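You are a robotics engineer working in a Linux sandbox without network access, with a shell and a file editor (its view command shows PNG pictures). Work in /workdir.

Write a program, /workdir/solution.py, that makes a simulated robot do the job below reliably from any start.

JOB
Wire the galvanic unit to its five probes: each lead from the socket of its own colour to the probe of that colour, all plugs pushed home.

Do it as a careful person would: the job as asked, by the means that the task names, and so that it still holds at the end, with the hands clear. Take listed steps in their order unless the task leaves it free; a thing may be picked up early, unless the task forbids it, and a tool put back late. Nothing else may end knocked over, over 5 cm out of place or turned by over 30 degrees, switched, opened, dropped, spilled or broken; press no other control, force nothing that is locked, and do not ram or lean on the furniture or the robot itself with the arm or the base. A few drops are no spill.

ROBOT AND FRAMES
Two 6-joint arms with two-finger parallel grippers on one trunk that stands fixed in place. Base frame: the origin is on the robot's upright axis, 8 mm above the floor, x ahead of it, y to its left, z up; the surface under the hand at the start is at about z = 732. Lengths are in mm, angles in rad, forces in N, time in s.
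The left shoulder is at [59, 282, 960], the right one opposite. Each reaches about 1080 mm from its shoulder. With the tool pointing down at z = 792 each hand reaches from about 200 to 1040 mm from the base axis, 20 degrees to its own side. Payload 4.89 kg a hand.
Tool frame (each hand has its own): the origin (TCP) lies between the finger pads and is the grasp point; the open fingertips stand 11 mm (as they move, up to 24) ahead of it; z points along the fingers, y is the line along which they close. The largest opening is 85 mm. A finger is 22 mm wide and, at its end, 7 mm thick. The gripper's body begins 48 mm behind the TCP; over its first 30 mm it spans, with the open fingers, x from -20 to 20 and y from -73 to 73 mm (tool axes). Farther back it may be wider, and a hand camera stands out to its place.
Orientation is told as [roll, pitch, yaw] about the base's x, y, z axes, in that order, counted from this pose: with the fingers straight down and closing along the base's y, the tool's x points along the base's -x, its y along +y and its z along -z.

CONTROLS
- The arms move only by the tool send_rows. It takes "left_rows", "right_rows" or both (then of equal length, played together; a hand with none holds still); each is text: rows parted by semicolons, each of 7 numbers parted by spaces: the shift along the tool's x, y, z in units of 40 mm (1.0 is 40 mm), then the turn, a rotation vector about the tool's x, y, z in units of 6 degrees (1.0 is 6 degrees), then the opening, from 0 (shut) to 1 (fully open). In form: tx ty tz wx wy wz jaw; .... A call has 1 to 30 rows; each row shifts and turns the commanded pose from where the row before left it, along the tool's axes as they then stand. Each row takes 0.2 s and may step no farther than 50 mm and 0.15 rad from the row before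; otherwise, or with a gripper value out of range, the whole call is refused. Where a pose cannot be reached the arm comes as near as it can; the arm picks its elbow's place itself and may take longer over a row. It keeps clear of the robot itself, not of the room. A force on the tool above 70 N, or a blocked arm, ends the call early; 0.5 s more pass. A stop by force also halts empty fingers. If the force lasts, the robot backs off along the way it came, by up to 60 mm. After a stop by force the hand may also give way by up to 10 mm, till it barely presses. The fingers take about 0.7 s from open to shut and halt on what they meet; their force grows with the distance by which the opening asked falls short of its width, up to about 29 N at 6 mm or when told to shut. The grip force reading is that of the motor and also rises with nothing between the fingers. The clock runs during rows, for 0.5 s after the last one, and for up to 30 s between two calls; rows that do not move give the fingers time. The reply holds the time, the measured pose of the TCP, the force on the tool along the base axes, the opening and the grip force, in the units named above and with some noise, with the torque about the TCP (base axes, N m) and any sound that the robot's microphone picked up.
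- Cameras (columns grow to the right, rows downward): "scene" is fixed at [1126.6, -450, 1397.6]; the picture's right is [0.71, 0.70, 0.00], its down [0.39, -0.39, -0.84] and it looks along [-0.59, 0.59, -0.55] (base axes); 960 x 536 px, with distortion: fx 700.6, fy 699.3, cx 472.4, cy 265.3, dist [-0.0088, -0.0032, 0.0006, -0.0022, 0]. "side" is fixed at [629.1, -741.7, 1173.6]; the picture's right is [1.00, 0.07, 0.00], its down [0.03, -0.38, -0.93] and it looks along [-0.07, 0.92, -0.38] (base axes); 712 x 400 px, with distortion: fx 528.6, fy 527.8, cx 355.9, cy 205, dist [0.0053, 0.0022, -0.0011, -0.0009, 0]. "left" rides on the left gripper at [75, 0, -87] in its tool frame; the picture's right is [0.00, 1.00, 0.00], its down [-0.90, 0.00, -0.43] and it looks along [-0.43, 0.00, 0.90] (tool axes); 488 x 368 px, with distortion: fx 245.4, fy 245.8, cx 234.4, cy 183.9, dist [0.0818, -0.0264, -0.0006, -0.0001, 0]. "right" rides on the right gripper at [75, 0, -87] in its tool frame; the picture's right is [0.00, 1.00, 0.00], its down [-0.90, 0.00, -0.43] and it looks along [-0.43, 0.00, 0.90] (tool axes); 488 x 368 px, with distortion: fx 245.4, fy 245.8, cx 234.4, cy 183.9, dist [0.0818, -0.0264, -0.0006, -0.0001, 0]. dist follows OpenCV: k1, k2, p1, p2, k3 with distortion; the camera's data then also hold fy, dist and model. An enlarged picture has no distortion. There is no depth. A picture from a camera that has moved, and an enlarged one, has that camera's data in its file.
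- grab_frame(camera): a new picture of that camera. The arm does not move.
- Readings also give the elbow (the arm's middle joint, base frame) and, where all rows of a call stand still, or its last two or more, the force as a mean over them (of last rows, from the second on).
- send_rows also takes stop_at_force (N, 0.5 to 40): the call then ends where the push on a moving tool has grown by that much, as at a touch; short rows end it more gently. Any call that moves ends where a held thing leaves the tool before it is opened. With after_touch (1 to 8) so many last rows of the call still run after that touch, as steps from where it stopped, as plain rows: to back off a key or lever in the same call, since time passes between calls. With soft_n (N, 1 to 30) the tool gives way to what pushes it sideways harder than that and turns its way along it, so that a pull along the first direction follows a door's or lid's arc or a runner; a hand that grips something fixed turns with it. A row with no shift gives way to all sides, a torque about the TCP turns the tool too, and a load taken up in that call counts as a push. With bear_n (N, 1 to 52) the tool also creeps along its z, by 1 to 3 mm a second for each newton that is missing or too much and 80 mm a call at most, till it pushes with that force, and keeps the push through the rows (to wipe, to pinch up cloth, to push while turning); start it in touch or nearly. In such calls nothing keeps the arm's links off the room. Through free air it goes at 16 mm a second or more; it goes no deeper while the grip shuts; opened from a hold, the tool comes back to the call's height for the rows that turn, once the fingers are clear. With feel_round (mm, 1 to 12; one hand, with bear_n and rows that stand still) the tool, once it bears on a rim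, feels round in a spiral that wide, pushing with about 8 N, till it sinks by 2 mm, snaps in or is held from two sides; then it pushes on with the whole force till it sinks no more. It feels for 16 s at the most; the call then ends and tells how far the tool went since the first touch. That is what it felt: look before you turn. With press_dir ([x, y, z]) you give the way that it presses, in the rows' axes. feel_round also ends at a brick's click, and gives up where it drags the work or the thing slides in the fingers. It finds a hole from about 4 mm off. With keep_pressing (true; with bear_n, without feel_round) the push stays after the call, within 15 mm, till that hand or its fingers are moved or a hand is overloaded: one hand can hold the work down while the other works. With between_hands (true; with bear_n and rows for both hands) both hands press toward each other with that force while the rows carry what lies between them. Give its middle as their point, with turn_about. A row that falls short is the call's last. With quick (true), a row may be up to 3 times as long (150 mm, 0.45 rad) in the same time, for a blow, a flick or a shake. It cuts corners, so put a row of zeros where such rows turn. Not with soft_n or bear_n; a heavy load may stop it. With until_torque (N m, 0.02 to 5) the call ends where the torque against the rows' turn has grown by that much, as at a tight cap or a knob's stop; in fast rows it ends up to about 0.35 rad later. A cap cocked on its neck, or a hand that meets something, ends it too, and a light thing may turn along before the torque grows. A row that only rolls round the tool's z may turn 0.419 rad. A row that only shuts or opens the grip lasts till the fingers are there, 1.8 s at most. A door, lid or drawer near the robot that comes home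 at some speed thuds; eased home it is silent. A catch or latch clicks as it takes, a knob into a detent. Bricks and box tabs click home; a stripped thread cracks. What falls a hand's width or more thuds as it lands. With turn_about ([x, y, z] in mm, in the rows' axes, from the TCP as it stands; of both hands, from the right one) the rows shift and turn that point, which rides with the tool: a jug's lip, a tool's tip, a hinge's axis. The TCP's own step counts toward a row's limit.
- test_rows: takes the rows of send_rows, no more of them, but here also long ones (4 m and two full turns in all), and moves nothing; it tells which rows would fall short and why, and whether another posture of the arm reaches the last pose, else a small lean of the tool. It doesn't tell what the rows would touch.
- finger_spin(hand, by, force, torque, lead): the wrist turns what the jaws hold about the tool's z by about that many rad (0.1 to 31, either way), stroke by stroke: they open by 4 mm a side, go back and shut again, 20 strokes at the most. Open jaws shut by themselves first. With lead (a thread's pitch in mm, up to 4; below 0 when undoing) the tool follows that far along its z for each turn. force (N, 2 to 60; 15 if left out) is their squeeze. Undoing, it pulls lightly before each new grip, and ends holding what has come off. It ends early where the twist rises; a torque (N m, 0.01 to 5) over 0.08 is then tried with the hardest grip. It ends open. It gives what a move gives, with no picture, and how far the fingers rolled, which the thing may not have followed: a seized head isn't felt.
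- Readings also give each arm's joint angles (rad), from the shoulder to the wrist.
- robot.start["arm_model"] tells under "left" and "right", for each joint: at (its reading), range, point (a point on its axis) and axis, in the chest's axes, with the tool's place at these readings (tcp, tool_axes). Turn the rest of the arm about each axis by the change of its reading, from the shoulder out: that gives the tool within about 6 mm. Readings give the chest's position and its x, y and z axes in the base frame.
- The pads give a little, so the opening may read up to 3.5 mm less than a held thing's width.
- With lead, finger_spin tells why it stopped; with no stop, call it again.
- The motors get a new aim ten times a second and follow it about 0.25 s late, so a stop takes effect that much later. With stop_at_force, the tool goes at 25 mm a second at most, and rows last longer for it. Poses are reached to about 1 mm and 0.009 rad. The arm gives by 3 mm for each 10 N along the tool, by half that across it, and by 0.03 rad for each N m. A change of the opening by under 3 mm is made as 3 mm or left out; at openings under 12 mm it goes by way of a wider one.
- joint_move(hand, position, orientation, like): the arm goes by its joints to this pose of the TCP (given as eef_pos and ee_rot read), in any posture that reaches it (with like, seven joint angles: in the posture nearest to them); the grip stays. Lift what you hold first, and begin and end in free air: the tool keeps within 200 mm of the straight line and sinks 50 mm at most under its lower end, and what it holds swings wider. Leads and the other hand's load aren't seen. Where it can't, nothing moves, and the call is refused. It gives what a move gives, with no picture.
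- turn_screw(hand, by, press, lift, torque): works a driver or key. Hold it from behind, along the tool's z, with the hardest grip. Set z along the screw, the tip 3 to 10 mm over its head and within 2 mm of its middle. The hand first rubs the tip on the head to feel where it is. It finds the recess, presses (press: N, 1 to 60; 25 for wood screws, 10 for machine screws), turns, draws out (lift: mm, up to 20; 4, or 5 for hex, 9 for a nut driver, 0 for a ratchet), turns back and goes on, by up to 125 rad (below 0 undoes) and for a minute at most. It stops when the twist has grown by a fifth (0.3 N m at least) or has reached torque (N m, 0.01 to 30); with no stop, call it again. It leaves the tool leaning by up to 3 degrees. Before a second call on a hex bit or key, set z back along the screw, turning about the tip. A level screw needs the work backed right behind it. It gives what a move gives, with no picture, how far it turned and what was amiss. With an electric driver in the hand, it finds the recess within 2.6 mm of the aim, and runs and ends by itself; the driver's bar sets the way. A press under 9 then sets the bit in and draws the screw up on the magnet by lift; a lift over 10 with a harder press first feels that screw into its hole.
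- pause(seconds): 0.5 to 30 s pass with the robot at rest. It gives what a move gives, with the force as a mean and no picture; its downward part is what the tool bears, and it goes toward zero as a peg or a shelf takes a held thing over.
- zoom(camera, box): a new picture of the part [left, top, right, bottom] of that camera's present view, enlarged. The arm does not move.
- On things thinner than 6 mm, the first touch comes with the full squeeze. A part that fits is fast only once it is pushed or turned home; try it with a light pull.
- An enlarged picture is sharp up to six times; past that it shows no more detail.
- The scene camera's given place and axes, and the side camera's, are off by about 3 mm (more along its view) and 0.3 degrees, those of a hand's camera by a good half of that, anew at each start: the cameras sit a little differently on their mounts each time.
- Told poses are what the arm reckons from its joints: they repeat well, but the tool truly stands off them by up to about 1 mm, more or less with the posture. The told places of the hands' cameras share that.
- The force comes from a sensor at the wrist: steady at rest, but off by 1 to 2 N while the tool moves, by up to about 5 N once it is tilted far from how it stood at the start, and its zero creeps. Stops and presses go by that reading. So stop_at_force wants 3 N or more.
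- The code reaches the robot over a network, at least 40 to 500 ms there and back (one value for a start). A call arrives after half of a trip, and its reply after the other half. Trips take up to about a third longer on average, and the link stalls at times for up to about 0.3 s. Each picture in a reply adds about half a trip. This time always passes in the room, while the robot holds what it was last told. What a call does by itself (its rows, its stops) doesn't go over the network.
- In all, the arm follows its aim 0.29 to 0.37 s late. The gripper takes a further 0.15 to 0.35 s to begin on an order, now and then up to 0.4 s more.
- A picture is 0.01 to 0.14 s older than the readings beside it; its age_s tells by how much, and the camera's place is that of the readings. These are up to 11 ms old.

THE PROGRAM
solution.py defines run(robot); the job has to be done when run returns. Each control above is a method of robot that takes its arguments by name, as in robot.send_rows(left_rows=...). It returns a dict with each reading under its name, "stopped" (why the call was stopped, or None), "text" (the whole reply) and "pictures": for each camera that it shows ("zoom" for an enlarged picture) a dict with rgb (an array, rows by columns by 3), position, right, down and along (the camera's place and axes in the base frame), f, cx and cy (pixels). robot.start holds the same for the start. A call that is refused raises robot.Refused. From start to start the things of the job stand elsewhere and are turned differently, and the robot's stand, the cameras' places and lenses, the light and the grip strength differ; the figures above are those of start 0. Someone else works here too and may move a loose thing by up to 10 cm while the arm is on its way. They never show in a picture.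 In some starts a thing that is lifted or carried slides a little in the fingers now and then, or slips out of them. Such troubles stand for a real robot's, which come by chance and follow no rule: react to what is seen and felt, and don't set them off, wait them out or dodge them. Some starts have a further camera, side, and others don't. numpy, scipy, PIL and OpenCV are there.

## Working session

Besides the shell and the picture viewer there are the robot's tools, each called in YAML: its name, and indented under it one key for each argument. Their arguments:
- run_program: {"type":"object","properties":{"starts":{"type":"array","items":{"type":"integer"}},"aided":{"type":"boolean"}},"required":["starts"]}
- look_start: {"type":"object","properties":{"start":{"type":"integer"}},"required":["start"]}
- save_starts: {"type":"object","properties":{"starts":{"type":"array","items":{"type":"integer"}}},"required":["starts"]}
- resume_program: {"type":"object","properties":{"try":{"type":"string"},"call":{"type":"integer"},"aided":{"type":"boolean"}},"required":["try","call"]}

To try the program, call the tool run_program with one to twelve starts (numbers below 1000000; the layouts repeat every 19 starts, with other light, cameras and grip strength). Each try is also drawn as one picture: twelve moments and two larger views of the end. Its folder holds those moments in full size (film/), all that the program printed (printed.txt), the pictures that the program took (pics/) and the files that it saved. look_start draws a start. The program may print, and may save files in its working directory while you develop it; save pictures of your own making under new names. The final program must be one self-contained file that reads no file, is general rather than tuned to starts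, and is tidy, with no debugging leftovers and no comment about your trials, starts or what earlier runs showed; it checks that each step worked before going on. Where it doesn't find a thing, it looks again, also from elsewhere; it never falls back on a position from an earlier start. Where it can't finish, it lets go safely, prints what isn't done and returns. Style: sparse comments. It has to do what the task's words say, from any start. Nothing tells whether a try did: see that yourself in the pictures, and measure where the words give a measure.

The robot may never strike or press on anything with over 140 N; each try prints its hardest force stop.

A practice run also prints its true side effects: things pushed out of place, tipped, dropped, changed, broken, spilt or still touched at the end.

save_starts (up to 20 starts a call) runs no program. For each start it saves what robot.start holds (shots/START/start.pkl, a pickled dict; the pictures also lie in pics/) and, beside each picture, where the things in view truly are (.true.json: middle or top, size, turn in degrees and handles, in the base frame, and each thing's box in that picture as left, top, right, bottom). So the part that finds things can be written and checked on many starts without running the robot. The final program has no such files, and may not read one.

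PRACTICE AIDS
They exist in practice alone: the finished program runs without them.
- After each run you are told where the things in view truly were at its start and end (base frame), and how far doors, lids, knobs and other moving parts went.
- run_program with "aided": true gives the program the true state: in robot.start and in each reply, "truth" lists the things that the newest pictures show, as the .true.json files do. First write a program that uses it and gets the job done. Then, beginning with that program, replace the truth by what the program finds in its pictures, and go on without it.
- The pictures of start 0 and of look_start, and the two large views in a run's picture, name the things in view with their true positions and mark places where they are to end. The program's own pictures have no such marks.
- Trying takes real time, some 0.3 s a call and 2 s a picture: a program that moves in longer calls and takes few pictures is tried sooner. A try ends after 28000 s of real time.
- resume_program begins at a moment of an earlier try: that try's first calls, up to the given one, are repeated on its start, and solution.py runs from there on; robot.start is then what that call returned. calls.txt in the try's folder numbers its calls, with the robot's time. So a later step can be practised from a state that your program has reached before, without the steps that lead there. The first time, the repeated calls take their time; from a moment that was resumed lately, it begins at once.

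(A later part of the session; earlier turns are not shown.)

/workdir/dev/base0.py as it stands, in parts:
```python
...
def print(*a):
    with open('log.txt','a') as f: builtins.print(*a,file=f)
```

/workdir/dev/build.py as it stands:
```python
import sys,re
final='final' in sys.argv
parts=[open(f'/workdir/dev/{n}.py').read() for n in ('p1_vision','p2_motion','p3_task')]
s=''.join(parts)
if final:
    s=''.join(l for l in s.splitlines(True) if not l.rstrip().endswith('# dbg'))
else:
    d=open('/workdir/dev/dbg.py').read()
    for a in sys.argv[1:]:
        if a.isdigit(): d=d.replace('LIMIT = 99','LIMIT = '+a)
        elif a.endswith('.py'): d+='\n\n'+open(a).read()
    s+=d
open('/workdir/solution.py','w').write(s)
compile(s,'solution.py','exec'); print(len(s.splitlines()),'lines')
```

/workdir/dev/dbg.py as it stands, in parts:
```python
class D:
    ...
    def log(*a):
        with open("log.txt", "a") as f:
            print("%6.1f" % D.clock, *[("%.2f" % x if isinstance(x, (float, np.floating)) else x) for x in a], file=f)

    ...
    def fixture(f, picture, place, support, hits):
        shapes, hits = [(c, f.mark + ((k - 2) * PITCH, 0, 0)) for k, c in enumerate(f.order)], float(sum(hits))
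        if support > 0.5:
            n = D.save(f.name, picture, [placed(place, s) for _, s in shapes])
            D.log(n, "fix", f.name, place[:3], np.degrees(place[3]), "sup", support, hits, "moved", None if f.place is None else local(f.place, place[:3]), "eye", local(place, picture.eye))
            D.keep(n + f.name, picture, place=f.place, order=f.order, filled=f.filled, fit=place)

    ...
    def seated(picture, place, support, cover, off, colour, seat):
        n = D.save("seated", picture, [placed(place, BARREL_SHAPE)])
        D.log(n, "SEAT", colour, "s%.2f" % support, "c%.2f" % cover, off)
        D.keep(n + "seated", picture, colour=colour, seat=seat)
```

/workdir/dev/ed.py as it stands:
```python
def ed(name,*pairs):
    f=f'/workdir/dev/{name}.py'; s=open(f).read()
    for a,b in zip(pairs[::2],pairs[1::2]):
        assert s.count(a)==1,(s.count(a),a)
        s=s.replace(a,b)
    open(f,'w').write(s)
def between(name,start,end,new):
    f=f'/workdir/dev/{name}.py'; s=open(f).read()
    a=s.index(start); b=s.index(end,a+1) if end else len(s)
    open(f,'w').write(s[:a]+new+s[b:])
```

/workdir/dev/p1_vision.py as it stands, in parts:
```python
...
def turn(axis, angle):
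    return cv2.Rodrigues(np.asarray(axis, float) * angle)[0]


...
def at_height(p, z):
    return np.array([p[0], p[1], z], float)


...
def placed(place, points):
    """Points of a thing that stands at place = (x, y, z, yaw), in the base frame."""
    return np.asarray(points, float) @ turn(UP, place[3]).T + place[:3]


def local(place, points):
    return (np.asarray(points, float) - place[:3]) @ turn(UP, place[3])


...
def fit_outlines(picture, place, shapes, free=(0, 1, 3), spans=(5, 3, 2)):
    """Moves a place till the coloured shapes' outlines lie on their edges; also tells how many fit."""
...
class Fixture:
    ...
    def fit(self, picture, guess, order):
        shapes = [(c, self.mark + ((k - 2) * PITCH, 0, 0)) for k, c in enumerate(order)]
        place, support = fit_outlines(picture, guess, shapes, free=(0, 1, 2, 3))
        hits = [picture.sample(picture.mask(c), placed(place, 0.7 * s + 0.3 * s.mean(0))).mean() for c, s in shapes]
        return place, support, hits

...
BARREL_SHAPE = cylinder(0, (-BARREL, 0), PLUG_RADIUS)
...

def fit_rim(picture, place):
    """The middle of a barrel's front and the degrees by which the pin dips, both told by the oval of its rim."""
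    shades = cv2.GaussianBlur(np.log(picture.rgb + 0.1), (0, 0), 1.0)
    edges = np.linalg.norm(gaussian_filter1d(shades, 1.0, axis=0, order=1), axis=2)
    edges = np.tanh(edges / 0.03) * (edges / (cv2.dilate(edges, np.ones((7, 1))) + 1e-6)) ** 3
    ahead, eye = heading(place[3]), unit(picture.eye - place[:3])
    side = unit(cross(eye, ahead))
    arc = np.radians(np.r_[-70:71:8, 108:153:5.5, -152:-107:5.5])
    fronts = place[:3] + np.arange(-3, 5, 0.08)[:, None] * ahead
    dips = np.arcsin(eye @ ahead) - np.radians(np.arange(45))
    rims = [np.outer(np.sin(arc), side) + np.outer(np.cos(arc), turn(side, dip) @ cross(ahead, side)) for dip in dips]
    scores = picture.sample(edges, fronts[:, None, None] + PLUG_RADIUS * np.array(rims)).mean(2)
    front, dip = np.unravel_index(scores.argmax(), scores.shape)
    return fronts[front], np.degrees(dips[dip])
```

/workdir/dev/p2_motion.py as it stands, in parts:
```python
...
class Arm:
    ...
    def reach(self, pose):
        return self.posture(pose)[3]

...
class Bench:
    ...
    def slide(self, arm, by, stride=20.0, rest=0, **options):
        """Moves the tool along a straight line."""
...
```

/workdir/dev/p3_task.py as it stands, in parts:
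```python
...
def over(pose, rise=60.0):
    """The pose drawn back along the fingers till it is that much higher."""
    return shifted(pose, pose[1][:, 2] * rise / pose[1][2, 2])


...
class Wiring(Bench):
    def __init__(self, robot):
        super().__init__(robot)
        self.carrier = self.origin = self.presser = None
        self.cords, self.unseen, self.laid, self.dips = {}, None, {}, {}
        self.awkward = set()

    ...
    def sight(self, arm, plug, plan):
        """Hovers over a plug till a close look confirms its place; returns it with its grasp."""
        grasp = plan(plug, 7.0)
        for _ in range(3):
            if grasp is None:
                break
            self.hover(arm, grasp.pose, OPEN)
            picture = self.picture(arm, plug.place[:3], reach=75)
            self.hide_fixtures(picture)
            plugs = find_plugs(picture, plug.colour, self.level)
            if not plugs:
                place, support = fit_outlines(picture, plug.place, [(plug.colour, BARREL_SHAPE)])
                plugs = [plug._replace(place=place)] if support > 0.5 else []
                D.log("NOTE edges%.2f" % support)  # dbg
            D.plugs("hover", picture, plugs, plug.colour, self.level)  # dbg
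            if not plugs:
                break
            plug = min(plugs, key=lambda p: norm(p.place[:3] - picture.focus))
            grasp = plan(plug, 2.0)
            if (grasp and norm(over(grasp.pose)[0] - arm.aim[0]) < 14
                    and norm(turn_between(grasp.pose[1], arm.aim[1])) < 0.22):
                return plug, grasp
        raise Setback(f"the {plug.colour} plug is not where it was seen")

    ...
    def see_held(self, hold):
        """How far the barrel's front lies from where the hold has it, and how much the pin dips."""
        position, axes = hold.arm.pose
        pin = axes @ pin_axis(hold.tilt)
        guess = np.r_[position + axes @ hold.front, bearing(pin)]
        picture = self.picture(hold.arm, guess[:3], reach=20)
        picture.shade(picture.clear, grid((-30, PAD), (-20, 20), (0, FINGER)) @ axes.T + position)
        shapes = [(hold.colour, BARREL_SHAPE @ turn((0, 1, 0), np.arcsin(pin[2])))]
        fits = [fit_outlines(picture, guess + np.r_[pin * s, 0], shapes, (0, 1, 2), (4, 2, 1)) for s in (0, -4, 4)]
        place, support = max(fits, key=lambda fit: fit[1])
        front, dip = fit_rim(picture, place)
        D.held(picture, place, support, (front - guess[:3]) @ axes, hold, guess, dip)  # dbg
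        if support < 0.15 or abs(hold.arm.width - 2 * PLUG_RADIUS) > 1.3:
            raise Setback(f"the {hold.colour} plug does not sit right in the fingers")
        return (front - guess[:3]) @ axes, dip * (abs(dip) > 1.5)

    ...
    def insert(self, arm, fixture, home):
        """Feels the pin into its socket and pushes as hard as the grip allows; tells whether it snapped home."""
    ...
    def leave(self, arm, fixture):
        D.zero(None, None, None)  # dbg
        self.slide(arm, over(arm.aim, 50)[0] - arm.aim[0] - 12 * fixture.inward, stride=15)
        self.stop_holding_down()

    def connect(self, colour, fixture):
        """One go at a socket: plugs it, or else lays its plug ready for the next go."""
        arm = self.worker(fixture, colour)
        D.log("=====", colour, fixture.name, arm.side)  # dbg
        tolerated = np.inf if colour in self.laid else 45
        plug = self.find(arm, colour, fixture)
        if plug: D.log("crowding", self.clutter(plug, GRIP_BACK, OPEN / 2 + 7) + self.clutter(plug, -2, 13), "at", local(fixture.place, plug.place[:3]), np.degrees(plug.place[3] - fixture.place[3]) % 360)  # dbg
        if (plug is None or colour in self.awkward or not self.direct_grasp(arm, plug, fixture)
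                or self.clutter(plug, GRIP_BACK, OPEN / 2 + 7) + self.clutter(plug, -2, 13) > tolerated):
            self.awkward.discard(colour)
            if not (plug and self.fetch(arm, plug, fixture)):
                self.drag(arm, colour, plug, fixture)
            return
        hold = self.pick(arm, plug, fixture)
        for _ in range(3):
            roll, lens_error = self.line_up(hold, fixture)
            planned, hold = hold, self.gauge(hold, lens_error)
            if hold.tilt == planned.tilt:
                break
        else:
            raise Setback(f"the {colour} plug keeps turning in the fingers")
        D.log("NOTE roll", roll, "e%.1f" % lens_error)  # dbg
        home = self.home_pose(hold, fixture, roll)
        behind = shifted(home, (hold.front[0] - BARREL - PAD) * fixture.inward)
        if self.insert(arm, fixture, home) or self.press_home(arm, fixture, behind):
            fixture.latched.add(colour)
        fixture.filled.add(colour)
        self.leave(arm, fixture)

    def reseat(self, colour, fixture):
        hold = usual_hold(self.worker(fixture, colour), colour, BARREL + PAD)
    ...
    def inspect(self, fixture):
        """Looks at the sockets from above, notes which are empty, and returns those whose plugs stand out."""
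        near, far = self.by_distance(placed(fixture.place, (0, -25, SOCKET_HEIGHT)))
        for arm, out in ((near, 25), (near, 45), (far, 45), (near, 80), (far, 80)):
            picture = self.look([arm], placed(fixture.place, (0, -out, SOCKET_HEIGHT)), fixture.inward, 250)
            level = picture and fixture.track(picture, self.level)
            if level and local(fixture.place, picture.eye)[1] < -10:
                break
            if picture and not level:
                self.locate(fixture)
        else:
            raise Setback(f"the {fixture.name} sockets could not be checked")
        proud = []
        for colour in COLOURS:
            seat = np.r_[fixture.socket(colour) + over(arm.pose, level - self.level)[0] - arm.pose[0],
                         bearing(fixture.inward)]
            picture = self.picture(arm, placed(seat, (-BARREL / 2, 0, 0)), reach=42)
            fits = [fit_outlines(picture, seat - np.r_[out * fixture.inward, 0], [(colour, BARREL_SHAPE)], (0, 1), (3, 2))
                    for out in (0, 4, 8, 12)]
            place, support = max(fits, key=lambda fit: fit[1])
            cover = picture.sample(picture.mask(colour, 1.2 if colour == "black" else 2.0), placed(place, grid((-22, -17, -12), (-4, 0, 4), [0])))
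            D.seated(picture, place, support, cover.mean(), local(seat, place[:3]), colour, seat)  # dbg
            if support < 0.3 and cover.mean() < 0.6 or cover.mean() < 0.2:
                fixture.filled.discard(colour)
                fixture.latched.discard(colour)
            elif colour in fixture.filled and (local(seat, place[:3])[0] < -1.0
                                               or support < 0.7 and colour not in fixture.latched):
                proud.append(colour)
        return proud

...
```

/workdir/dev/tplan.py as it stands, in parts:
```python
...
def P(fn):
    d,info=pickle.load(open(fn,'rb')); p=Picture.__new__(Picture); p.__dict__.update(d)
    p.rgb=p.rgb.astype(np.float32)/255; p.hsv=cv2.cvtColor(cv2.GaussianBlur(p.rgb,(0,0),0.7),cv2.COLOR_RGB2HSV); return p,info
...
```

```bash
cd /workdir/dev; python3 - <<'E'
from ed import *
ed('p1_vision','''def fit_rim(''','''def fit_barrel(picture, colour, guess, free, starts=(0, -4, 4), dip=0.0):
    """The best fit of a barrel's outline, from several starts along its axis."""
    shapes = [(colour, BARREL_SHAPE @ turn((0, -1, 0), np.radians(dip)))]
    fits = [fit_outlines(picture, np.r_[placed(guess, (s, 0, 0)), guess[3]], shapes, free, (3.5, 2, 1.2)) for s in starts]
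    return max(fits, key=lambda fit: fit[1])


def fit_rim(''')
ed('p3_task','''        shapes = [(hold.colour, BARREL_SHAPE @ turn((0, 1, 0), np.arcsin(pin[2])))]
        fits = [fit_outlines(picture, guess + np.r_[pin * s, 0], shapes, (0, 1, 2), (4, 2, 1)) for s in (0, -4, 4)]
        place, support = max(fits, key=lambda fit: fit[1])
''','''        place, support = fit_barrel(picture, hold.colour, guess, (0, 1, 2), dip=np.degrees(np.arcsin(-pin[2])))
''',
'''            fits = [fit_outlines(picture, seat - np.r_[out * fixture.inward, 0], [(colour, BARREL_SHAPE)], (0, 1), (3, 2))
                    for out in (0, 4, 8, 12)]
            place, support = max(fits, key=lambda fit: fit[1])
''','''            place, support = fit_barrel(picture, colour, seat, (0, 1), starts=(0, -4, -8, -12))
''',
'''                place, support = fit_outlines(picture, plug.place, [(plug.colour, BARREL_SHAPE)])
''','''                place, support = fit_barrel(picture, plug.colour, plug.place, (0, 1, 3), dip=dip)
''',
'''        grasp = plan(plug, 7.0)
''','''        grasp, dip = plan(plug, 7.0), self.dips.get(plug.colour, 0)
''',
'''            grasp = plan(plug, 2.0)
''','''            if dip:
                plug = plug._replace(place=fit_barrel(picture, plug.colour, plug.place, (0, 1, 3), dip=dip)[0])
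            self.laid[plug.colour] = at_height(plug.place, self.level)
            grasp = plan(plug, 2.0)
''',
'''        fixture.filled.add(colour)
        self.leave(arm, fixture)
''','''        fixture.filled.add(colour)
        del self.laid[colour]
        self.leave(arm, fixture)
''',
'''        self.slide(arm, over(arm.aim, 50)[0] - arm.aim[0] - 12 * fixture.inward, stride=15)
''','''        above = over(arm.aim, 50)
        self.slide(arm, above[0] - arm.aim[0] - np.clip(arm.reach(above) - 3, 0, 12) * fixture.inward, stride=15)
''')
E
sed -i 's/self\.laid/self.last_seen/g' p3_task.py; cd ..; python3 dev/build.py; cat > /tmp/t.py <<'E'
import sys,glob; sys.path.insert(0,'/workdir/dev')
from tplan import *
for d in sorted(glob.glob('runs/01[056]*')):
    row=d
    for fn in sorted(glob.glob(d+'/*seated.pkl')):
        p,i=P(fn); pl,s=fit_barrel(p,i['colour'],i['seat'],(0,1),starts=(0,-4,-8,-12)); row+=' %.1f/%d'%(local(i['seat'],pl[:3])[0],s*100)
    print(row)
E
python3 /tmp/t.py
```

```text
1592 lines
runs/010_start20 0.0/93 0.0/93 0.1/91 0.0/92 0.0/94 0.3/93 0.1/81 0.3/93 0.1/86 0.3/95
runs/010_start21 0.6/91 -1.7/96 0.6/89 0.5/88 0.3/91 -0.2/97 0.0/84 0.1/96 -0.4/91 -0.4/98
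runs/010_start27 0.2/95 0.3/93 0.3/94 0.3/95 0.2/97 -0.3/94 0.0/0 0.1/95 -0.0/95 0.1/98 0.3/96 0.3/95 0.3/95 0.3/94 0.3/98 -0.3/91 -2.5/96 0.2/94 0.2/89 0.2/98
runs/010_start28 0.3/95 0.3/91 0.2/91 0.1/93 0.0/96 0.3/93 0.2/92 0.4/94 0.3/90 0.2/98
runs/010_start31 0.1/94 0.1/93 0.1/94 -0.0/94 -0.0/96 0.3/94 -0.3/99 0.3/94 0.2/96 0.3/93
runs/010_start34 0.2/97 0.3/95 0.3/93 0.3/93 0.3/96 0.1/93 0.3/89 0.3/94 0.2/90 0.3/95
runs/015_start46 0.0/97 0.1/94 0.1/93 0.1/95 0.1/97 0.2/90 0.2/94 0.2/94 0.2/91 0.2/97
runs/015_start59 0.2/96 0.4/96 0.4/93 0.4/91 0.3/94 0.2/96 0.1/96 0.2/95 -0.2/91 0.2/96
runs/016_start100 0.1/96 0.1/93 0.1/93 0.2/94 0.1/95 -0.1/95 0.2/86 0.4/94 0.2/88 0.3/94
runs/016_start27 -2.6/87 -2.6/84 -2.6/80 -2.6/81 -2.5/79 -0.4/85 -8.9/96 0.5/90 0.3/88 -0.4/88 0.3/96 0.3/97 0.3/91 0.3/93 0.2/98 0.0/94 -10.1/79 0.1/95 0.0/92 -0.0/97
runs/016_start71 0.4/95 0.3/93 0.3/92 0.3/92 0.2/97 0.0/94 -0.2/79 0.4/95 -0.1/88 0.4/97
runs/016_start91 0.2/96 0.3/94 0.3/91 0.3/91 0.3/97 0.2/97 0.1/97 0.1/96 0.1/91 0.2/96
```

run_program:
  starts: [101,102,103,104,105,106,107,108,109,110]

```text
start 101: the program ran to its end; ended at 749 s after 453 calls; force stops 0; side effects: none; picture: runs/019_start101/film.png
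truly, at the start (base frame, mm): yellow lead middle [774.0, -49.0, 747.0]; yellow plug middle [595.0, -215.0, 750.0], turned -48.0 degrees; yellow plug middle [954.0, 115.0, 750.0], turned 133.0 degrees; black lead middle [693.0, -80.0, 747.0]; black plug middle [515.0, -246.0, 750.0], turned 156.0 degrees; black plug middle [873.0, 85.0, 750.0], turned -54.0 degrees; red lead middle [729.0, -1.0, 747.0]; red plug middle [552.0, -168.0, 750.0], turned 133.0 degrees; red plug middle [910.0, 163.0, 750.0], turned -48.0 degrees; blue lead middle [648.0, -31.0, 747.0]; blue plug middle [469.0, -197.0, 750.0], turned -48.0 degrees; blue plug middle [828.0, 134.0, 750.0], turned 133.0 degrees; green lead middle [684.0, 47.0, 747.0]; green plug middle [506.0, -119.0, 750.0], turned 156.0 degrees; green plug middle [865.0, 212.0, 750.0], turned -54.0 degrees; galvanic unit middle [468.0, 2.0, 796.0], turned 43.0 degrees
truly, at the end (base frame, mm): yellow lead middle [669.0, 6.0, 777.0]; yellow plug middle [479.0, -76.0, 784.0], turned -138.0 degrees; yellow plug middle [766.0, 190.0, 784.0], turned 42.0 degrees; black lead middle [735.0, -3.0, 761.0]; black plug middle [580.0, 17.0, 784.0], turned 44.0 degrees; black plug middle [733.0, 159.0, 784.0], turned 41.0 degrees; red lead middle [632.0, -56.0, 761.0]; red plug middle [445.0, -108.0, 784.0], turned 46.0 degrees; red plug middle [699.0, 127.0, 784.0], turned 42.0 degrees; blue lead middle [727.0, 35.0, 761.0]; blue plug middle [546.0, -14.0, 784.0], turned 44.0 degrees; blue plug middle [800.0, 221.0, 784.0], turned 41.0 degrees; green lead middle [687.0, -24.0, 762.0]; green plug middle [512.0, -45.0, 784.0], turned -139.0 degrees; green plug middle [665.0, 96.0, 784.0], turned 42.0 degrees; probe holder middle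 [688.0, 207.0, 771.0], turned 43.0 degrees
All plugs are home.

start 102: the program ran to its end; ended at 611 s after 398 calls; force stops 0; side effects: none; picture: runs/019_start102/film.png
truly, at the start (base frame, mm): yellow lead middle [866.0, 38.0, 756.0]; yellow plug middle [718.0, -156.0, 760.0], turned -38.0 degrees; yellow plug middle [1015.0, 231.0, 760.0], turned 143.0 degrees; black lead middle [791.0, -5.0, 756.0]; black plug middle [643.0, -199.0, 760.0], turned 166.0 degrees; black plug middle [941.0, 187.0, 760.0], turned -44.0 degrees; red lead middle [814.0, 78.0, 756.0]; red plug middle [667.0, -116.0, 760.0], turned 143.0 degrees; red plug middle [964.0, 270.0, 760.0], turned -38.0 degrees; blue lead middle [739.0, 35.0, 756.0]; blue plug middle [590.0, -159.0, 760.0], turned -38.0 degrees; blue plug middle [888.0, 228.0, 760.0], turned 143.0 degrees; green lead middle [761.0, 119.0, 756.0]; green plug middle [614.0, -76.0, 760.0], turned 166.0 degrees; green plug middle [911.0, 311.0, 760.0], turned -44.0 degrees; galvanic unit middle [556.0, 37.0, 805.0], turned 52.0 degrees
truly, at the end (base frame, mm): yellow lead middle [866.0, 38.0, 756.0]; yellow plug middle [718.0, -156.0, 760.0], turned -44.0 degrees; yellow plug middle [1016.0, 231.0, 760.0], turned 151.0 degrees; black lead middle [787.0, 28.0, 763.0]; black plug middle [666.0, -177.0, 760.0], turned 141.0 degrees; black plug middle [790.0, 236.0, 793.0], turned 51.0 degrees; red lead middle [727.0, 7.0, 770.0]; red plug middle [551.0, -75.0, 793.0], turned 59.0 degrees; red plug middle [762.0, 199.0, 793.0], turned 52.0 degrees; blue lead middle [806.0, 114.0, 770.0]; blue plug middle [635.0, 35.0, 793.0], turned 54.0 degrees; blue plug middle [846.0, 309.0, 793.0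], turned 50.0 degrees; green lead middle [776.0, 48.0, 772.0]; green plug middle [607.0, -2.0, 793.0], turned -129.0 degrees; green plug middle [734.0, 163.0, 793.0], turned 52.0 degrees; galvanic unit middle [556.0, 37.0, 805.0], turned 52.0 degrees
the blue plug lies aslant and needs another grip
the blue plug lies aslant and needs another grip
the black plug lies aslant and needs another grip
the black plug lies aslant and needs another grip
the black plug lies aslant and needs another grip
the black plug lies aslant and needs another grip
the black plug lies aslant and needs another grip
Not done: green plug at the unit, green plug at the probe, blue plug at the probe, blue plug at the unit, red plug at the unit, red plug at the probe, black plug at the probe, black plug at the unit, yellow plug at the unit, yellow plug at the probe

start 103: the program ran to its end; ended at 841 s after 497 calls; force stops 0; side effects: none; picture: runs/019_start103/film.png
truly, at the start (base frame, mm): yellow lead middle [879.0, 4.0, 751.0]; yellow plug middle [701.0, -163.0, 755.0], turned -48.0 degrees; yellow plug middle [1058.0, 169.0, 755.0], turned 134.0 degrees; black lead middle [798.0, -27.0, 751.0]; black plug middle [621.0, -194.0, 755.0], turned 156.0 degrees; black plug middle [978.0, 138.0, 755.0], turned -54.0 degrees; red lead middle [834.0, 52.0, 751.0]; red plug middle [657.0, -116.0, 755.0], turned 134.0 degrees; red plug middle [1015.0, 216.0, 755.0], turned -48.0 degrees; blue lead middle [753.0, 22.0, 751.0]; blue plug middle [575.0, -145.0, 755.0], turned -48.0 degrees; blue plug middle [932.0, 187.0, 755.0], turned 134.0 degrees; green lead middle [789.0, 100.0, 751.0]; green plug middle [612.0, -67.0, 755.0], turned 156.0 degrees; green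 plug middle [969.0, 265.0, 755.0], turned -54.0 degrees; galvanic unit middle [573.0, 54.0, 801.0], turned 43.0 degrees
truly, at the end (base frame, mm): yellow lead middle [776.0, 60.0, 780.0]; yellow plug middle [584.0, -24.0, 789.0], turned -138.0 degrees; yellow plug middle [871.0, 243.0, 789.0], turned -132.0 degrees; black lead middle [839.0, 95.0, 776.0]; black plug middle [685.0, 70.0, 789.0], turned 44.0 degrees; black plug middle [838.0, 212.0, 789.0], turned 42.0 degrees; red lead middle [738.0, -2.0, 765.0]; red plug middle [551.0, -56.0, 789.0], turned 47.0 degrees; red plug middle [804.0, 180.0, 789.0], turned 42.0 degrees; blue lead middle [831.0, 89.0, 764.0]; blue plug middle [652.0, 38.0, 789.0], turned 47.0 degrees; blue plug middle [905.0, 274.0, 789.0], turned 21.0 degrees; green lead middle [793.0, 29.0, 766.0]; green plug middle [618.0, 7.0, 789.0], turned -140.0 degrees; green plug middle [770.0, 149.0, 789.0], turned 43.0 degrees; galvanic unit middle [574.0, 54.0, 801.0], turned 43.0 degrees
All plugs are home.

start 104: the program ran to its end; ended at 627 s after 416 calls; force stops 0; side effects: none; picture: runs/019_start104/film.png
truly, at the start (base frame, mm): yellow lead middle [819.0, -134.0, 748.0]; yellow plug middle [637.0, -296.0, 751.0], turned -49.0 degrees; yellow plug middle [1002.0, 27.0, 751.0], turned 132.0 degrees; black lead middle [737.0, -162.0, 748.0]; black plug middle [555.0, -325.0, 751.0], turned 154.0 degrees; black plug middle [921.0, -2.0, 751.0], turned -55.0 degrees; red lead middle [776.0, -85.0, 748.0]; red plug middle [594.0, -248.0, 751.0], turned 132.0 degrees; red plug middle [960.0, 75.0, 751.0], turned -49.0 degrees; blue lead middle [694.0, -113.0, 748.0]; blue plug middle [511.0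, -274.0, 751.0], turned -49.0 degrees; blue plug middle [877.0, 48.0, 751.0], turned 132.0 degrees; green lead middle [732.0, -35.0, 748.0]; green plug middle [550.0, -197.0, 751.0], turned 154.0 degrees; green plug middle [916.0, 125.0, 751.0], turned -55.0 degrees; probe holder middle [738.0, 124.0, 772.0], turned 41.0 degrees
truly, at the end (base frame, mm): yellow lead middle [819.0, -134.0, 748.0]; yellow plug middle [637.0, -296.0, 751.0], turned -62.0 degrees; yellow plug middle [1003.0, 27.0, 751.0], turned 146.0 degrees; black lead middle [741.0, -129.0, 755.0]; black plug middle [583.0, -308.0, 751.0], turned 128.0 degrees; black plug middle [782.0, 75.0, 785.0], turned 41.0 degrees; red lead middle [677.0, -137.0, 762.0]; red plug middle [489.0, -185.0, 785.0], turned 47.0 degrees; red plug middle [748.0, 44.0, 785.0], turned 40.0 degrees; blue lead middle [774.0, -48.0, 761.0]; blue plug middle [592.0, -93.0, 785.0], turned 44.0 degrees; blue plug middle [851.0, 135.0, 785.0], turned 36.0 degrees; green lead middle [733.0, -107.0, 763.0]; green plug middle [558.0, -124.0, 785.0], turned -140.0 degrees; green plug middle [714.0, 14.0, 785.0], turned 41.0 degrees; galvanic unit middle [515.0, -75.0, 797.0], turned 41.0 degrees
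the black plug lies aslant and needs another grip
the black plug lies aslant and needs another grip
the black plug lies aslant and needs another grip
the black plug lies aslant and needs another grip
the black plug lies aslant and needs another grip
the black plug lies aslant and needs another grip
the black plug lies aslant and needs another grip
Not done: green plug at the unit, green plug at the probe, blue plug at the probe, blue plug at the unit, red plug at the unit, red plug at the probe, black plug at the probe, black plug at the unit, yellow plug at the unit, yellow plug at the probe

start 105: the program ran to its end; ended at 638 s after 401 calls; force stops 0; side effects: none; picture: runs/019_start105/film.png
truly, at the start (base frame, mm): yellow lead middle [790.0, 75.0, 753.0]; yellow plug middle [623.0, -102.0, 757.0], turned -44.0 degrees; yellow plug middle [959.0, 251.0, 757.0], turned 137.0 degrees; black lead middle [711.0, 40.0, 753.0]; black plug middle [544.0, -138.0, 757.0], turned 159.0 degrees; black plug middle [881.0, 216.0, 757.0], turned -50.0 degrees; red lead middle [743.0, 121.0, 753.0]; red plug middle [576.0, -58.0, 757.0], turned 137.0 degrees; red plug middle [913.0, 296.0, 757.0], turned -44.0 degrees; blue lead middle [664.0, 86.0, 754.0]; blue plug middle [496.0, -91.0, 757.0], turned -44.0 degrees; blue plug middle [832.0, 262.0, 757.0], turned 137.0 degrees; green lead middle [695.0, 166.0, 753.0]; green plug middle [528.0, -11.0, 757.0], turned 159.0 degrees; green plug middle [865.0, 342.0, 757.0], turned -50.0 degrees; probe holder middle [688.0, 325.0, 778.0], turned 46.0 degrees
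truly, at the end (base frame, mm): yellow lead middle [791.0, 75.0, 753.0]; yellow plug middle [623.0, -102.0, 757.0], turned -53.0 degrees; yellow plug middle [960.0, 251.0, 757.0], turned 155.0 degrees; black lead middle [712.0, 76.0, 761.0]; black plug middle [566.0, -112.0, 757.0], turned 137.0 degrees; black plug middle [736.0, 280.0, 791.0], turned 45.0 degrees; red lead middle [649.0, 59.0, 768.0]; red plug middle [466.0, -4.0, 791.0], turned 50.0 degrees; red plug middle [704.0, 247.0, 791.0], turned 46.0 degrees; blue lead middle [739.0, 157.0, 767.0]; blue plug middle [561.0, 96.0, 791.0], turned 48.0 degrees; blue plug middle [799.0, 347.0, 791.0], turned 44.0 degrees; green lead middle [702.0, 95.0, 769.0]; green plug middle [529.0, 63.0, 791.0], turned -135.0 degrees; green plug middle [673.0, 214.0, 791.0], turned 46.0 degrees; galvanic unit middle [482.0, 107.0, 803.0], turned 46.0 degrees
the black plug lies aslant and needs another grip
the black plug lies aslant and needs another grip
the black plug lies aslant and needs another grip
the black plug lies aslant and needs another grip
the black plug lies aslant and needs another grip
the black plug lies aslant and needs another grip
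the black plug lies aslant and needs another grip
Not done: green plug at the unit, green plug at the probe, blue plug at the probe, blue plug at the unit, red plug at the unit, red plug at the probe, black plug at the probe, black plug at the unit, yellow plug at the unit, yellow plug at the probe

start 106: the program ran to its end; ended at 890 s after 548 calls; force stops 0; side effects: none; picture: runs/019_start106/film.png
truly, at the start (base frame, mm): yellow lead middle [791.0, -37.0, 753.0]; yellow plug middle [611.0, -201.0, 756.0], turned -49.0 degrees; yellow plug middle [973.0, 126.0, 756.0], turned 133.0 degrees; black lead middle [710.0, -66.0, 753.0]; black plug middle [530.0, -231.0, 756.0], turned 155.0 degrees; black plug middle [892.0, 96.0, 756.0], turned -55.0 degrees; red lead middle [747.0, 12.0, 753.0]; red plug middle [568.0, -154.0, 756.0], turned 133.0 degrees; red plug middle [930.0, 173.0, 756.0], turned -49.0 degrees; blue lead middle [666.0, -17.0, 753.0]; blue plug middle [485.0, -181.0, 756.0], turned -49.0 degrees; blue plug middle [847.0, 146.0, 756.0], turned 133.0 degrees; green lead middle [703.0, 61.0, 753.0]; green plug middle [523.0, -104.0, 756.0], turned 155.0 degrees; green plug middle [885.0, 223.0, 756.0], turned -55.0 degrees; galvanic unit middle [486.0, 17.0, 802.0], turned 42.0 degrees
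truly, at the end (base frame, mm): yellow lead middle [687.0, 16.0, 778.0]; yellow plug middle [496.0, -60.0, 790.0], turned 149.0 degrees; yellow plug middle [782.0, 202.0, 790.0], turned 39.0 degrees; black lead middle [750.0, 9.0, 769.0]; black plug middle [598.0, 32.0, 790.0], turned 43.0 degrees; black plug middle [747.0, 172.0, 790.0], turned 38.0 degrees; red lead middle [648.0, -43.0, 767.0]; red plug middle [462.0, -91.0, 790.0], turned 44.0 degrees; red plug middle [711.0, 143.0, 790.0], turned 39.0 degrees; blue lead middle [744.0, 45.0, 766.0]; blue plug middle [564.0, 1.0, 790.0], turned 44.0 degrees; blue plug middle [818.0, 231.0, 790.0], turned 37.0 degrees; green lead middle [702.0, -10.0, 767.0]; green plug middle [530.0, -30.0, 790.0], turned -142.0 degrees; green plug middle [676.0, 114.0, 790.0], turned 39.0 degrees; galvanic unit middle [487.0, 18.0, 802.0], turned 42.0 degrees
the plug did not stay in its socket
All plugs are home.

start 107: the program ran to its end; ended at 1029 s after 526 calls; force stops 0; side effects: none; picture: runs/019_start107/film.png
truly, at the start (base frame, mm): yellow lead middle [898.0, -57.0, 752.0]; yellow plug middle [741.0, -244.0, 755.0], turned -41.0 degrees; yellow plug middle [1055.0, 130.0, 755.0], turned 141.0 degrees; black lead middle [821.0, -97.0, 752.0]; black plug middle [665.0, -285.0, 755.0], turned 163.0 degrees; black plug middle [979.0, 89.0, 755.0], turned -47.0 degrees; red lead middle [848.0, -14.0, 752.0]; red plug middle [692.0, -203.0, 755.0], turned 141.0 degrees; red plug middle [1006.0, 171.0, 755.0], turned -41.0 degrees; blue lead middle [771.0, -54.0, 752.0]; blue plug middle [614.0, -242.0, 755.0], turned -41.0 degrees; blue plug middle [928.0, 132.0, 755.0], turned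 141.0 degrees; green lead middle [797.0, 28.0, 752.0]; green plug middle [641.0, -160.0, 755.0], turned 163.0 degrees; green plug middle [955.0, 214.0, 755.0], turned -47.0 degrees; probe holder middle [780.0, 186.0, 776.0], turned 50.0 degrees
truly, at the end (base frame, mm): yellow lead middle [786.0, -14.0, 782.0]; yellow plug middle [609.0, -121.0, 789.0], turned -131.0 degrees; yellow plug middle [861.0, 179.0, 789.0], turned -130.0 degrees; black lead middle [856.0, -14.0, 766.0]; black plug middle [697.0, -15.0, 789.0], turned 51.0 degrees; black plug middle [831.0, 144.0, 789.0], turned 48.0 degrees; red lead middle [758.0, -81.0, 766.0]; red plug middle [579.0, -156.0, 789.0], turned 55.0 degrees; red plug middle [801.0, 109.0, 789.0], turned 49.0 degrees; blue lead middle [840.0, 22.0, 765.0]; blue plug middle [668.0, -51.0, 789.0], turned 53.0 degrees; blue plug middle [890.0, 214.0, 789.0], turned 39.0 degrees; green lead middle [809.0, -43.0, 767.0]; green plug middle [638.0, -86.0, 789.0], turned -133.0 degrees; green plug middle [772.0, 74.0, 789.0], turned 50.0 degrees; galvanic unit middle [589.0, -44.0, 801.0], turned 50.0 degrees
the black plug lies aslant and needs another grip
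the black plug lies aslant and needs another grip
All plugs are home.

start 108: the program ran to its end; ended at 802 s after 516 calls; force stops 0; side effects: none; picture: runs/019_start108/film.png
truly, at the start (base frame, mm): yellow lead middle [823.0, -8.0, 750.0]; yellow plug middle [670.0, -198.0, 753.0], turned -40.0 degrees; yellow plug middle [977.0, 181.0, 753.0], turned 142.0 degrees; black lead middle [747.0, -49.0, 750.0]; black plug middle [595.0, -240.0, 753.0], turned 164.0 degrees; black plug middle [902.0, 139.0, 753.0], turned -46.0 degrees; red lead middle [772.0, 33.0, 750.0]; red plug middle [621.0, -158.0, 753.0], turned 142.0 degrees; red plug middle [927.0, 222.0, 753.0], turned -40.0 degrees; blue lead middle [696.0, -8.0, 750.0]; blue plug middle [543.0, -198.0, 753.0], turned -40.0 degrees; blue plug middle [850.0, 181.0, 753.0], turned 142.0 degrees; green lead middle [721.0, 75.0, 750.0]; green plug middle [569.0, -116.0, 753.0], turned 164.0 degrees; green plug middle [876.0, 264.0, 753.0], turned -46.0 degrees; probe holder middle [701.0, 233.0, 774.0], turned 51.0 degrees
truly, at the end (base frame, mm): yellow lead middle [711.0, 33.0, 780.0]; yellow plug middle [535.0, -77.0, 787.0], turned -133.0 degrees; yellow plug middle [781.0, 227.0, 787.0], turned 50.0 degrees; black lead middle [778.0, 31.0, 764.0]; black plug middle [622.0, 30.0, 787.0], turned 52.0 degrees; black plug middle [753.0, 192.0, 787.0], turned 50.0 degrees; red lead middle [684.0, -35.0, 764.0]; red plug middle [506.0, -113.0, 787.0], turned 57.0 degrees; red plug middle [724.0, 156.0, 787.0], turned 50.0 degrees; blue lead middle [765.0, 69.0, 764.0]; blue plug middle [593.0, -6.0, 787.0], turned 53.0 degrees; blue plug middle [810.0, 263.0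, 787.0], turned 49.0 degrees; green lead middle [734.0, 5.0, 765.0]; green plug middle [564.0, -42.0, 787.0], turned -131.0 degrees; green plug middle [695.0, 120.0, 787.0], turned 51.0 degrees; probe holder middle [701.0, 233.0, 774.0], turned 51.0 degrees
the black plug lies aslant and needs another grip
All plugs are home.

start 109: the program ran to its end; ended at 523 s after 288 calls; force stops 0; side effects: none; picture: runs/019_start109/film.png
truly, at the start (base frame, mm): yellow lead middle [682.0, 492.0, 749.0]; yellow plug middle [669.0, 248.0, 752.0], turned -4.0 degrees; yellow plug middle [697.0, 735.0, 752.0], turned 177.0 degrees; black lead middle [645.0, 414.0, 749.0]; black plug middle [632.0, 170.0, 752.0], turned -160.0 degrees; black plug middle [661.0, 657.0, 752.0], turned -10.0 degrees; red lead middle [617.0, 496.0, 749.0]; red plug middle [605.0, 252.0, 752.0], turned 177.0 degrees; red plug middle [633.0, 739.0, 752.0], turned -4.0 degrees; blue lead middle [579.0, 418.0, 749.0]; blue plug middle [565.0, 174.0, 752.0], turned -4.0 degrees; blue plug middle [594.0, 661.0, 752.0], turned 177.0 degrees; green lead middle [550.0, 500.0, 749.0]; green plug middle [538.0, 256.0, 752.0], turned -160.0 degrees; green plug middle [566.0, 743.0, 752.0], turned -10.0 degrees; probe holder middle [442.0, 616.0, 773.0], turned 87.0 degrees
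truly, at the end (base frame, mm): yellow lead middle [682.0, 492.0, 749.0]; yellow plug middle [669.0, 248.0, 753.0], turned -8.0 degrees; yellow plug middle [698.0, 735.0, 753.0], turned -177.0 degrees; black lead middle [649.0, 414.0, 749.0]; black plug middle [632.0, 170.0, 753.0], turned -28.0 degrees; black plug middle [661.0, 657.0, 753.0], turned -18.0 degrees; red lead middle [640.0, 491.0, 749.0]; red plug middle [609.0, 251.0, 752.0], turned 164.0 degrees; red plug middle [633.0, 734.0, 753.0], turned 3.0 degrees; blue lead middle [589.0, 521.0, 763.0]; blue plug middle [494.0, 359.0, 786.0], turned 92.0 degrees; blue plug middle [514.0, 704.0, 786.0], turned 43.0 degrees; green lead middle [603.0, 447.0, 765.0]; green plug middle [491.0, 313.0, 786.0], turned -96.0 degrees; green plug middle [503.0, 521.0, 786.0], turned 87.0 degrees; galvanic unit middle [426.0, 317.0, 798.0], turned 87.0 degrees
the red plug lies aslant and needs another grip
the red plug lies aslant and needs another grip
the red plug lies aslant and needs another grip
the red plug lies aslant and needs another grip
the red plug lies aslant and needs another grip
the red plug lies aslant and needs another grip
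the red plug lies aslant and needs another grip
Not done: green plug at the unit, green plug at the probe, blue plug at the probe, blue plug at the unit, red plug at the unit, red plug at the probe, black plug at the probe, black plug at the unit, yellow plug at the unit, yellow plug at the probe

start 110: the program ran to its end; ended at 144 s after 121 calls; force stops 0; side effects: none; picture: runs/019_start110/film.png
truly, at the start (base frame, mm): yellow lead middle [788.0, 57.0, 748.0]; yellow plug middle [936.0, -137.0, 752.0], turned 37.0 degrees; yellow plug middle [641.0, 252.0, 752.0], turned -142.0 degrees; black lead middle [810.0, -26.0, 748.0]; black plug middle [959.0, -220.0, 752.0], turned -120.0 degrees; black plug middle [664.0, 169.0, 752.0], turned 30.0 degrees; red lead middle [735.0, 18.0, 748.0]; red plug middle [885.0, -175.0, 752.0], turned -142.0 degrees; red plug middle [590.0, 213.0, 752.0], turned 37.0 degrees; blue lead middle [757.0, -66.0, 748.0]; blue plug middle [905.0, -260.0, 752.0], turned 37.0 degrees; blue plug middle [610.0, 128.0, 752.0], turned -142.0 degrees; green lead middle [683.0, -22.0, 748.0]; green plug middle [832.0, -216.0, 752.0], turned -120.0 degrees; green plug middle [536.0, 173.0, 752.0], turned 30.0 degrees; galvanic unit middle [708.0, -242.0, 797.0], turned 127.0 degrees
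truly, at the end (base frame, mm): yellow lead middle [788.0, 57.0, 748.0]; yellow plug middle [936.0, -137.0, 752.0], turned 37.0 degrees; yellow plug middle [641.0, 252.0, 752.0], turned -142.0 degrees; black lead middle [810.0, -26.0, 748.0]; black plug middle [959.0, -220.0, 752.0], turned -120.0 degrees; black plug middle [664.0, 169.0, 752.0], turned 30.0 degrees; red lead middle [735.0, 18.0, 748.0]; red plug middle [885.0, -175.0, 752.0], turned -142.0 degrees; red plug middle [590.0, 213.0, 752.0], turned 37.0 degrees; blue lead middle [757.0, -66.0, 748.0]; blue plug middle [906.0, -260.0, 752.0], turned 21.0 degrees; blue plug middle [611.0, 129.0, 752.0], turned -131.0 degrees; green lead middle [686.0, -20.0, 748.0]; green plug middle [838.0, -211.0, 752.0], turned -148.0 degrees; green plug middle [537.0, 173.0, 752.0], turned 36.0 degrees; galvanic unit middle [708.0, -242.0, 797.0], turned 127.0 degrees
the green plug lies aslant and needs another grip
the green plug lies aslant and needs another grip
the green plug lies aslant and needs another grip
the green plug lies aslant and needs another grip
the green plug lies aslant and needs another grip
the green plug lies aslant and needs another grip
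the green plug lies aslant and needs another grip
Not done: green plug at the unit, green plug at the probe, blue plug at the probe, blue plug at the unit, red plug at the unit, red plug at the probe, black plug at the probe, black plug at the unit, yellow plug at the unit, yellow plug at the probe
```

```bash
cd /workdir; cat > dev/summ.py <<'E'
import sys,re
for d in sys.argv[1:]:
    out=[]; row=''; pushes=[]; odd=False
    def flush():
        global row,pushes,odd
        if pushes:
            k=[i for i,p in enumerate(pushes) if p[2]]; p=pushes[k[0]] if k else max(pushes,key=lambda p:p[0][1])
            F=max(-q[1][1] for q in (pushes[:k[0]+1] if k else pushes))
            row+=' F%.0f%s'%(F,'' if k else '/no')+('(d%.1f)'%p[0][1] if p[0][1]>16 or p[0][1]<7 else '')
        pushes=[]
    for l in open(d+'/log.txt'):
        V=[[float(x) for x in v.split()] for v in re.findall(r'\[([-\d. ]+)\]',l)]
        if '=====' in l:
            flush(); w=l.split(); row+=' |%.0f %s%s%s'%(float(w[0]),w[2][:3],w[3][0].upper(),w[4][0])
        elif 'SEAT' in l: flush(); row+=(' SEAT' if ' red ' in l else '')+' %.1f%s'%(V[0][0],'' if float(l.split()[4][1:])>0.7 and float(l.split()[5][1:])>0.8 else '(%s %s)'%(l.split()[4],l.split()[5]))
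        elif ' fix ' in l:
            if len(V)>2 and max(map(abs,V[1][:2]))>9: row+=' MOVED-%s%s'%(l.split()[3],V[1][:2])
        elif '  . ' in l: pushes.append((V[0],V[1],'heard: snap' in l))
        elif 'MISS' in l: row+=' MISS'
        elif 'crowding' in l and float(l.split()[2])>0: row+=' crowd'+l.split()[2]
        elif 'TROUBLE' in l: flush(); row+=' !!'+l.split('TROUBLE')[1].strip()[4:44]
        elif 'TEXT' in l: row+=' TEXT('+l.split('TEXT')[1].strip()[:50]+')'
        elif 'no route' in l or 'refused' in l: row+=' NR'
        elif 'NOTE' in l:
            flush(); t=l.split('NOTE')[1].strip()
            if 'dip' in t:
                w=t.split()
                if w[1]!='t5' and not row.endswith(w[1]): row+=' '+w[1]
                if abs(int(w[-1][3:]))>2 or max(map(abs,V[0]))>3.5 or float(w[2][1:])<0.24: row+=' <'+t+'>'
            elif t.startswith('roll'): pass
            else: row+=' '+re.sub(' +',' ',t).replace('BEHIND','B')
    flush(); print(d[5:],row)
E
python3 dev/summ.py runs/019_start*
```

```text
019_start101  |17 greUr F14 |86 grePl F19/no B F34 |181 bluPl F15 |252 bluUr F11 |316 redUr F11 |381 redPl F12 |442 blaPl F15 |512 blaUr <d057 t5 s0.32 [-2.0 -0.6  4.2] dip-2> t3 F22/no B F14 |595 yelUr F14 |662 yelPl <d071 t5 s0.30 [ 1.0  1.1 -3.7] dip0> F12 SEAT 0.2 0.2 0.2 0.2 0.2 SEAT 0.1 -0.1 0.1 -0.1 0.1
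019_start102  |20 greUr F15 |86 grePl F17 |160 bluPl F12 |227 bluUr <d029 t5 s0.37 [ 3.7 -0.2  0.8] dip18> !!blue plug lies aslant and needs another  |245 bluUr !!blue plug lies aslant and needs another  |261 bluUr t6 F11 |325 redUr F9 |392 redPl F15 |455 blaPl F15 |524 blaUr <d067 t5 s0.34 [0.2 0.1 4.0] dip19> !!black plug lies aslant and needs another |541 blaUr <d072 t5 s0.26 [-3.4  0.1  6.4] dip6> !!black plug lies aslant and needs another |557 blaUr <d077 t5 s0.28 [-2.8 -0.2  4.6] dip-2> !!black plug lies aslant and needs another |572 blaUr edges0.75 <d082 t5 s0.33 [ 0.1 -0.0  4.5] dip18> !!black plug lies aslant and needs another |588 blaUr <d087 t5 s0.28 [-4.1 -0.3  6.8] dip-4> !!black plug lies aslant and needs another
019_start103  |22 greUr F18 |89 grePl F15 |163 bluPl F19/no B F21 |250 bluUr F18 |318 redUr F11 |388 redPl F20/no B F15 |469 blaPl t10 <d051 t10 s0.40 [ 0.4 -0.1  3.9] dip-0> t10 F21/no B F18 |561 blaUr F11 |630 yelUr F10 |698 yelPl fetch left back 14 tilt 40 by [-39.8 43.7 0.0] 0.00 |735 yelPl t10 <d079 t10 s0.37 [ 0.5 -0.5  0.9] dip-3> F21/no B TEXT(left left hand out of reach, approached as far as ) F19 SEAT 0.4 0.4 0.3 0.3 0.2 SEAT -0.1 0.2 0.3 0.2 0.3
019_start104  |16 greUr F11 |80 grePl F17 |152 bluPl F19/no B F24 |237 bluUr F20/no B F14 |316 redUr F18 |384 redPl F14 |446 blaPl F15 |513 blaUr <d057 t5 s0.30 [ 2.1 -0.4 -1.9] dip-7> !!black plug lies aslant and needs another |530 blaUr t4 <d062 t4 s0.38 [ 1.0 -1.1  3.3] dip13> !!black plug lies aslant and needs another |545 blaUr <d067 t5 s0.23 [-4.9 -0.6  5.2] dip-3> !!black plug lies aslant and needs another |560 blaUr t4 <d072 t4 s0.32 [-0.4 -0.9  4.1] dip6> !!black plug lies aslant and needs another |574 blaUr <d077 t5 s0.30 [ 3.3 -0.7  5.2] dip14> !!black plug lies aslant and needs another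 |590 blaUr <d082 t5 s0.25 [-3.7 -1.3  5.6] dip-3> !!black plug lies aslant and needs another |605 blaUr <d087 t5 s0.32 [ 0.7 -1.2  4.2] dip14> !!black plug lies aslant and needs another
019_start105  |24 greUr F12 |90 grePl F15 |166 bluPl F16 |239 bluUr F18 |307 redUr F13 |374 redPl F16 |441 blaPl F12 |512 blaUr <d057 t5 s0.31 [1.1 0.4 3.3] dip20> !!black plug lies aslant and needs another |531 blaUr <d062 t5 s0.23 [-3.6  0.3  5.0] dip-2> !!black plug lies aslant and needs another |547 blaUr <d067 t5 s0.36 [1.1 0.5 2.7] dip17> !!black plug lies aslant and needs another |563 blaUr <d072 t5 s0.25 [-3.1  0.3  4.9] dip-4> !!black plug lies aslant and needs another |580 blaUr <d077 t5 s0.35 [1.2 0.4 2.7] dip16> !!black plug lies aslant and needs another |597 blaUr <d082 t5 s0.24 [-2.9  0.4  4.4] dip-3> !!black plug lies aslant and needs another |614 blaUr <d087 t5 s0.36 [1.3 0.3 2.4] dip17> !!black plug lies aslant and needs another
019_start106  |19 greUr <d012 t5 s0.38 [ 0.1 -1.7  4.0] dip-1> F11 |84 grePl TEXT(right the right forearm leant on something, up to ) TEXT(right the right forearm leant on something, up to ) F9/no(d98.9) B F-0/no(d5.2) B TEXT(left the right forearm leant on something, up to 1) TEXT(right the right forearm leant on something, up to ) F0/no(d1.5) !!plug did not stay in its socket |206 grePl t10 F21/no B F29 |298 bluPl F14 |368 bluUr <d044 t5 s0.37 [ 0.5 -1.5  3.8] dip-0> F22/no B F21 |450 redUr F17 |520 redPl F17 |584 blaPl F16 |656 blaUr <d069 t5 s0.28 [-2.1 -1.5  5.5] dip-1> F16 |723 yelUr t6 F21/no B F19 |808 yelPl <d083 t5 s0.31 [ 1.5 -0.6 -3.9] dip0> F9 SEAT 0.4 0.5 0.5 0.5 0.4 SEAT 0.0 0.0 0.3 0.3 0.4
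019_start107  |23 greUr F16 |104 grePl F14 |191 bluPl F17 |273 bluUr F9 |351 redUr F8 |432 redPl F11 |509 blaPl fetch left back 14 tilt 30 by [44.5 57.5 0.0] 30.00 |554 blaPl t15 <d055 t15 s0.37 [0.6 0.0 6.1] dip8> !!black plug lies aslant and needs another |574 blaPl t15 <d060 t15 s0.33 [-3.1  0.5  6.4] dip-2> !!black plug lies aslant and needs another |595 blaPl t10 <d066 t10 s0.34 [-1.9 -0.1  6.0] dip-1> t12 <d069 t12 s0.34 [-1.1  0.4  4.1] dip-0> F23/no B F20 |697 blaUr t3 <d076 t3 s0.32 [ 0.6 -0.6 -1.4] dip3> F20/no B F12(d6.4) |794 yelUr F12 |875 yelPl fetch left back 14 tilt 30 by [26.9 79.8 -0.0] 30.00 |918 yelPl t10 <d091 t10 s0.32 [ 0.2  0.8 -1.4] dip5> t14 F13 SEAT 0.2 0.2 0.2 0.2 0.1 SEAT 0.5 0.4 0.6 0.3 0.5
019_start108  |18 greUr F19/no B F21 |99 grePl F21/no B F21 |183 bluPl F15 |251 bluUr F9 |311 redUr F9 |375 redPl F10 |435 blaPl F14 |498 blaUr <d058 t5 s0.22 [357.3  -0.2  35.5] dip-70> !!black plug lies aslant and needs another |516 blaUr fetch right back 14 tilt 0 by [-8.3 9.9 -0.0] 0.00 |543 blaUr F21/no B F22 |623 yelUr F19/no B F18 |702 yelPl <d080 t5 s0.31 [ 1.2  0.2 -3.9] dip0> F19/no B F22 SEAT 0.1 0.1 0.2 0.2 0.2 SEAT 0.3 0.1 0.6 0.4 0.6
019_start109  |32 greUl F15 |100 grePl F10 |178 bluPl F11 |256 bluUl F21/no B F22 |351 redUl <d037 t5 s0.34 [ 4.0 -0.7 -0.7] dip19> !!red plug lies aslant and needs another g |381 redUl <d042 t5 s0.24 [-2.3 -0.4  2.0] dip-3> !!red plug lies aslant and needs another g |404 redUl <d047 t5 s0.35 [ 3.3 -0.4 -0.9] dip16> !!red plug lies aslant and needs another g |428 redUl !!red plug lies aslant and needs another g |450 redUl <d057 t5 s0.34 [ 4.2 -0.4 -1.9] dip16> !!red plug lies aslant and needs another g |474 redUl !!red plug lies aslant and needs another g |496 redUl <d067 t5 s0.33 [ 4.7 -0.5 -3.3] dip19> !!red plug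 lies aslant and needs another g
019_start110  |20 greUr <d008 t5 s0.35 [ 3.6 -1.1 -1.1] dip19> !!green plug lies aslant and needs another |38 greUr !!green plug lies aslant and needs another |54 greUr <d018 t5 s0.35 [ 4.1 -1.0 -1.2] dip19> !!green plug lies aslant and needs another |71 greUr <d023 t5 s0.23 [-2.5 -0.9  0.8] dip-3> !!green plug lies aslant and needs another |87 greUr <d028 t5 s0.34 [ 3.0 -0.9 -0.8] dip16> !!green plug lies aslant and needs another |103 greUr !!green plug lies aslant and needs another |120 greUr <d038 t5 s0.32 [ 3.4 -0.8 -2.8] dip18> !!green plug lies aslant and needs another
```

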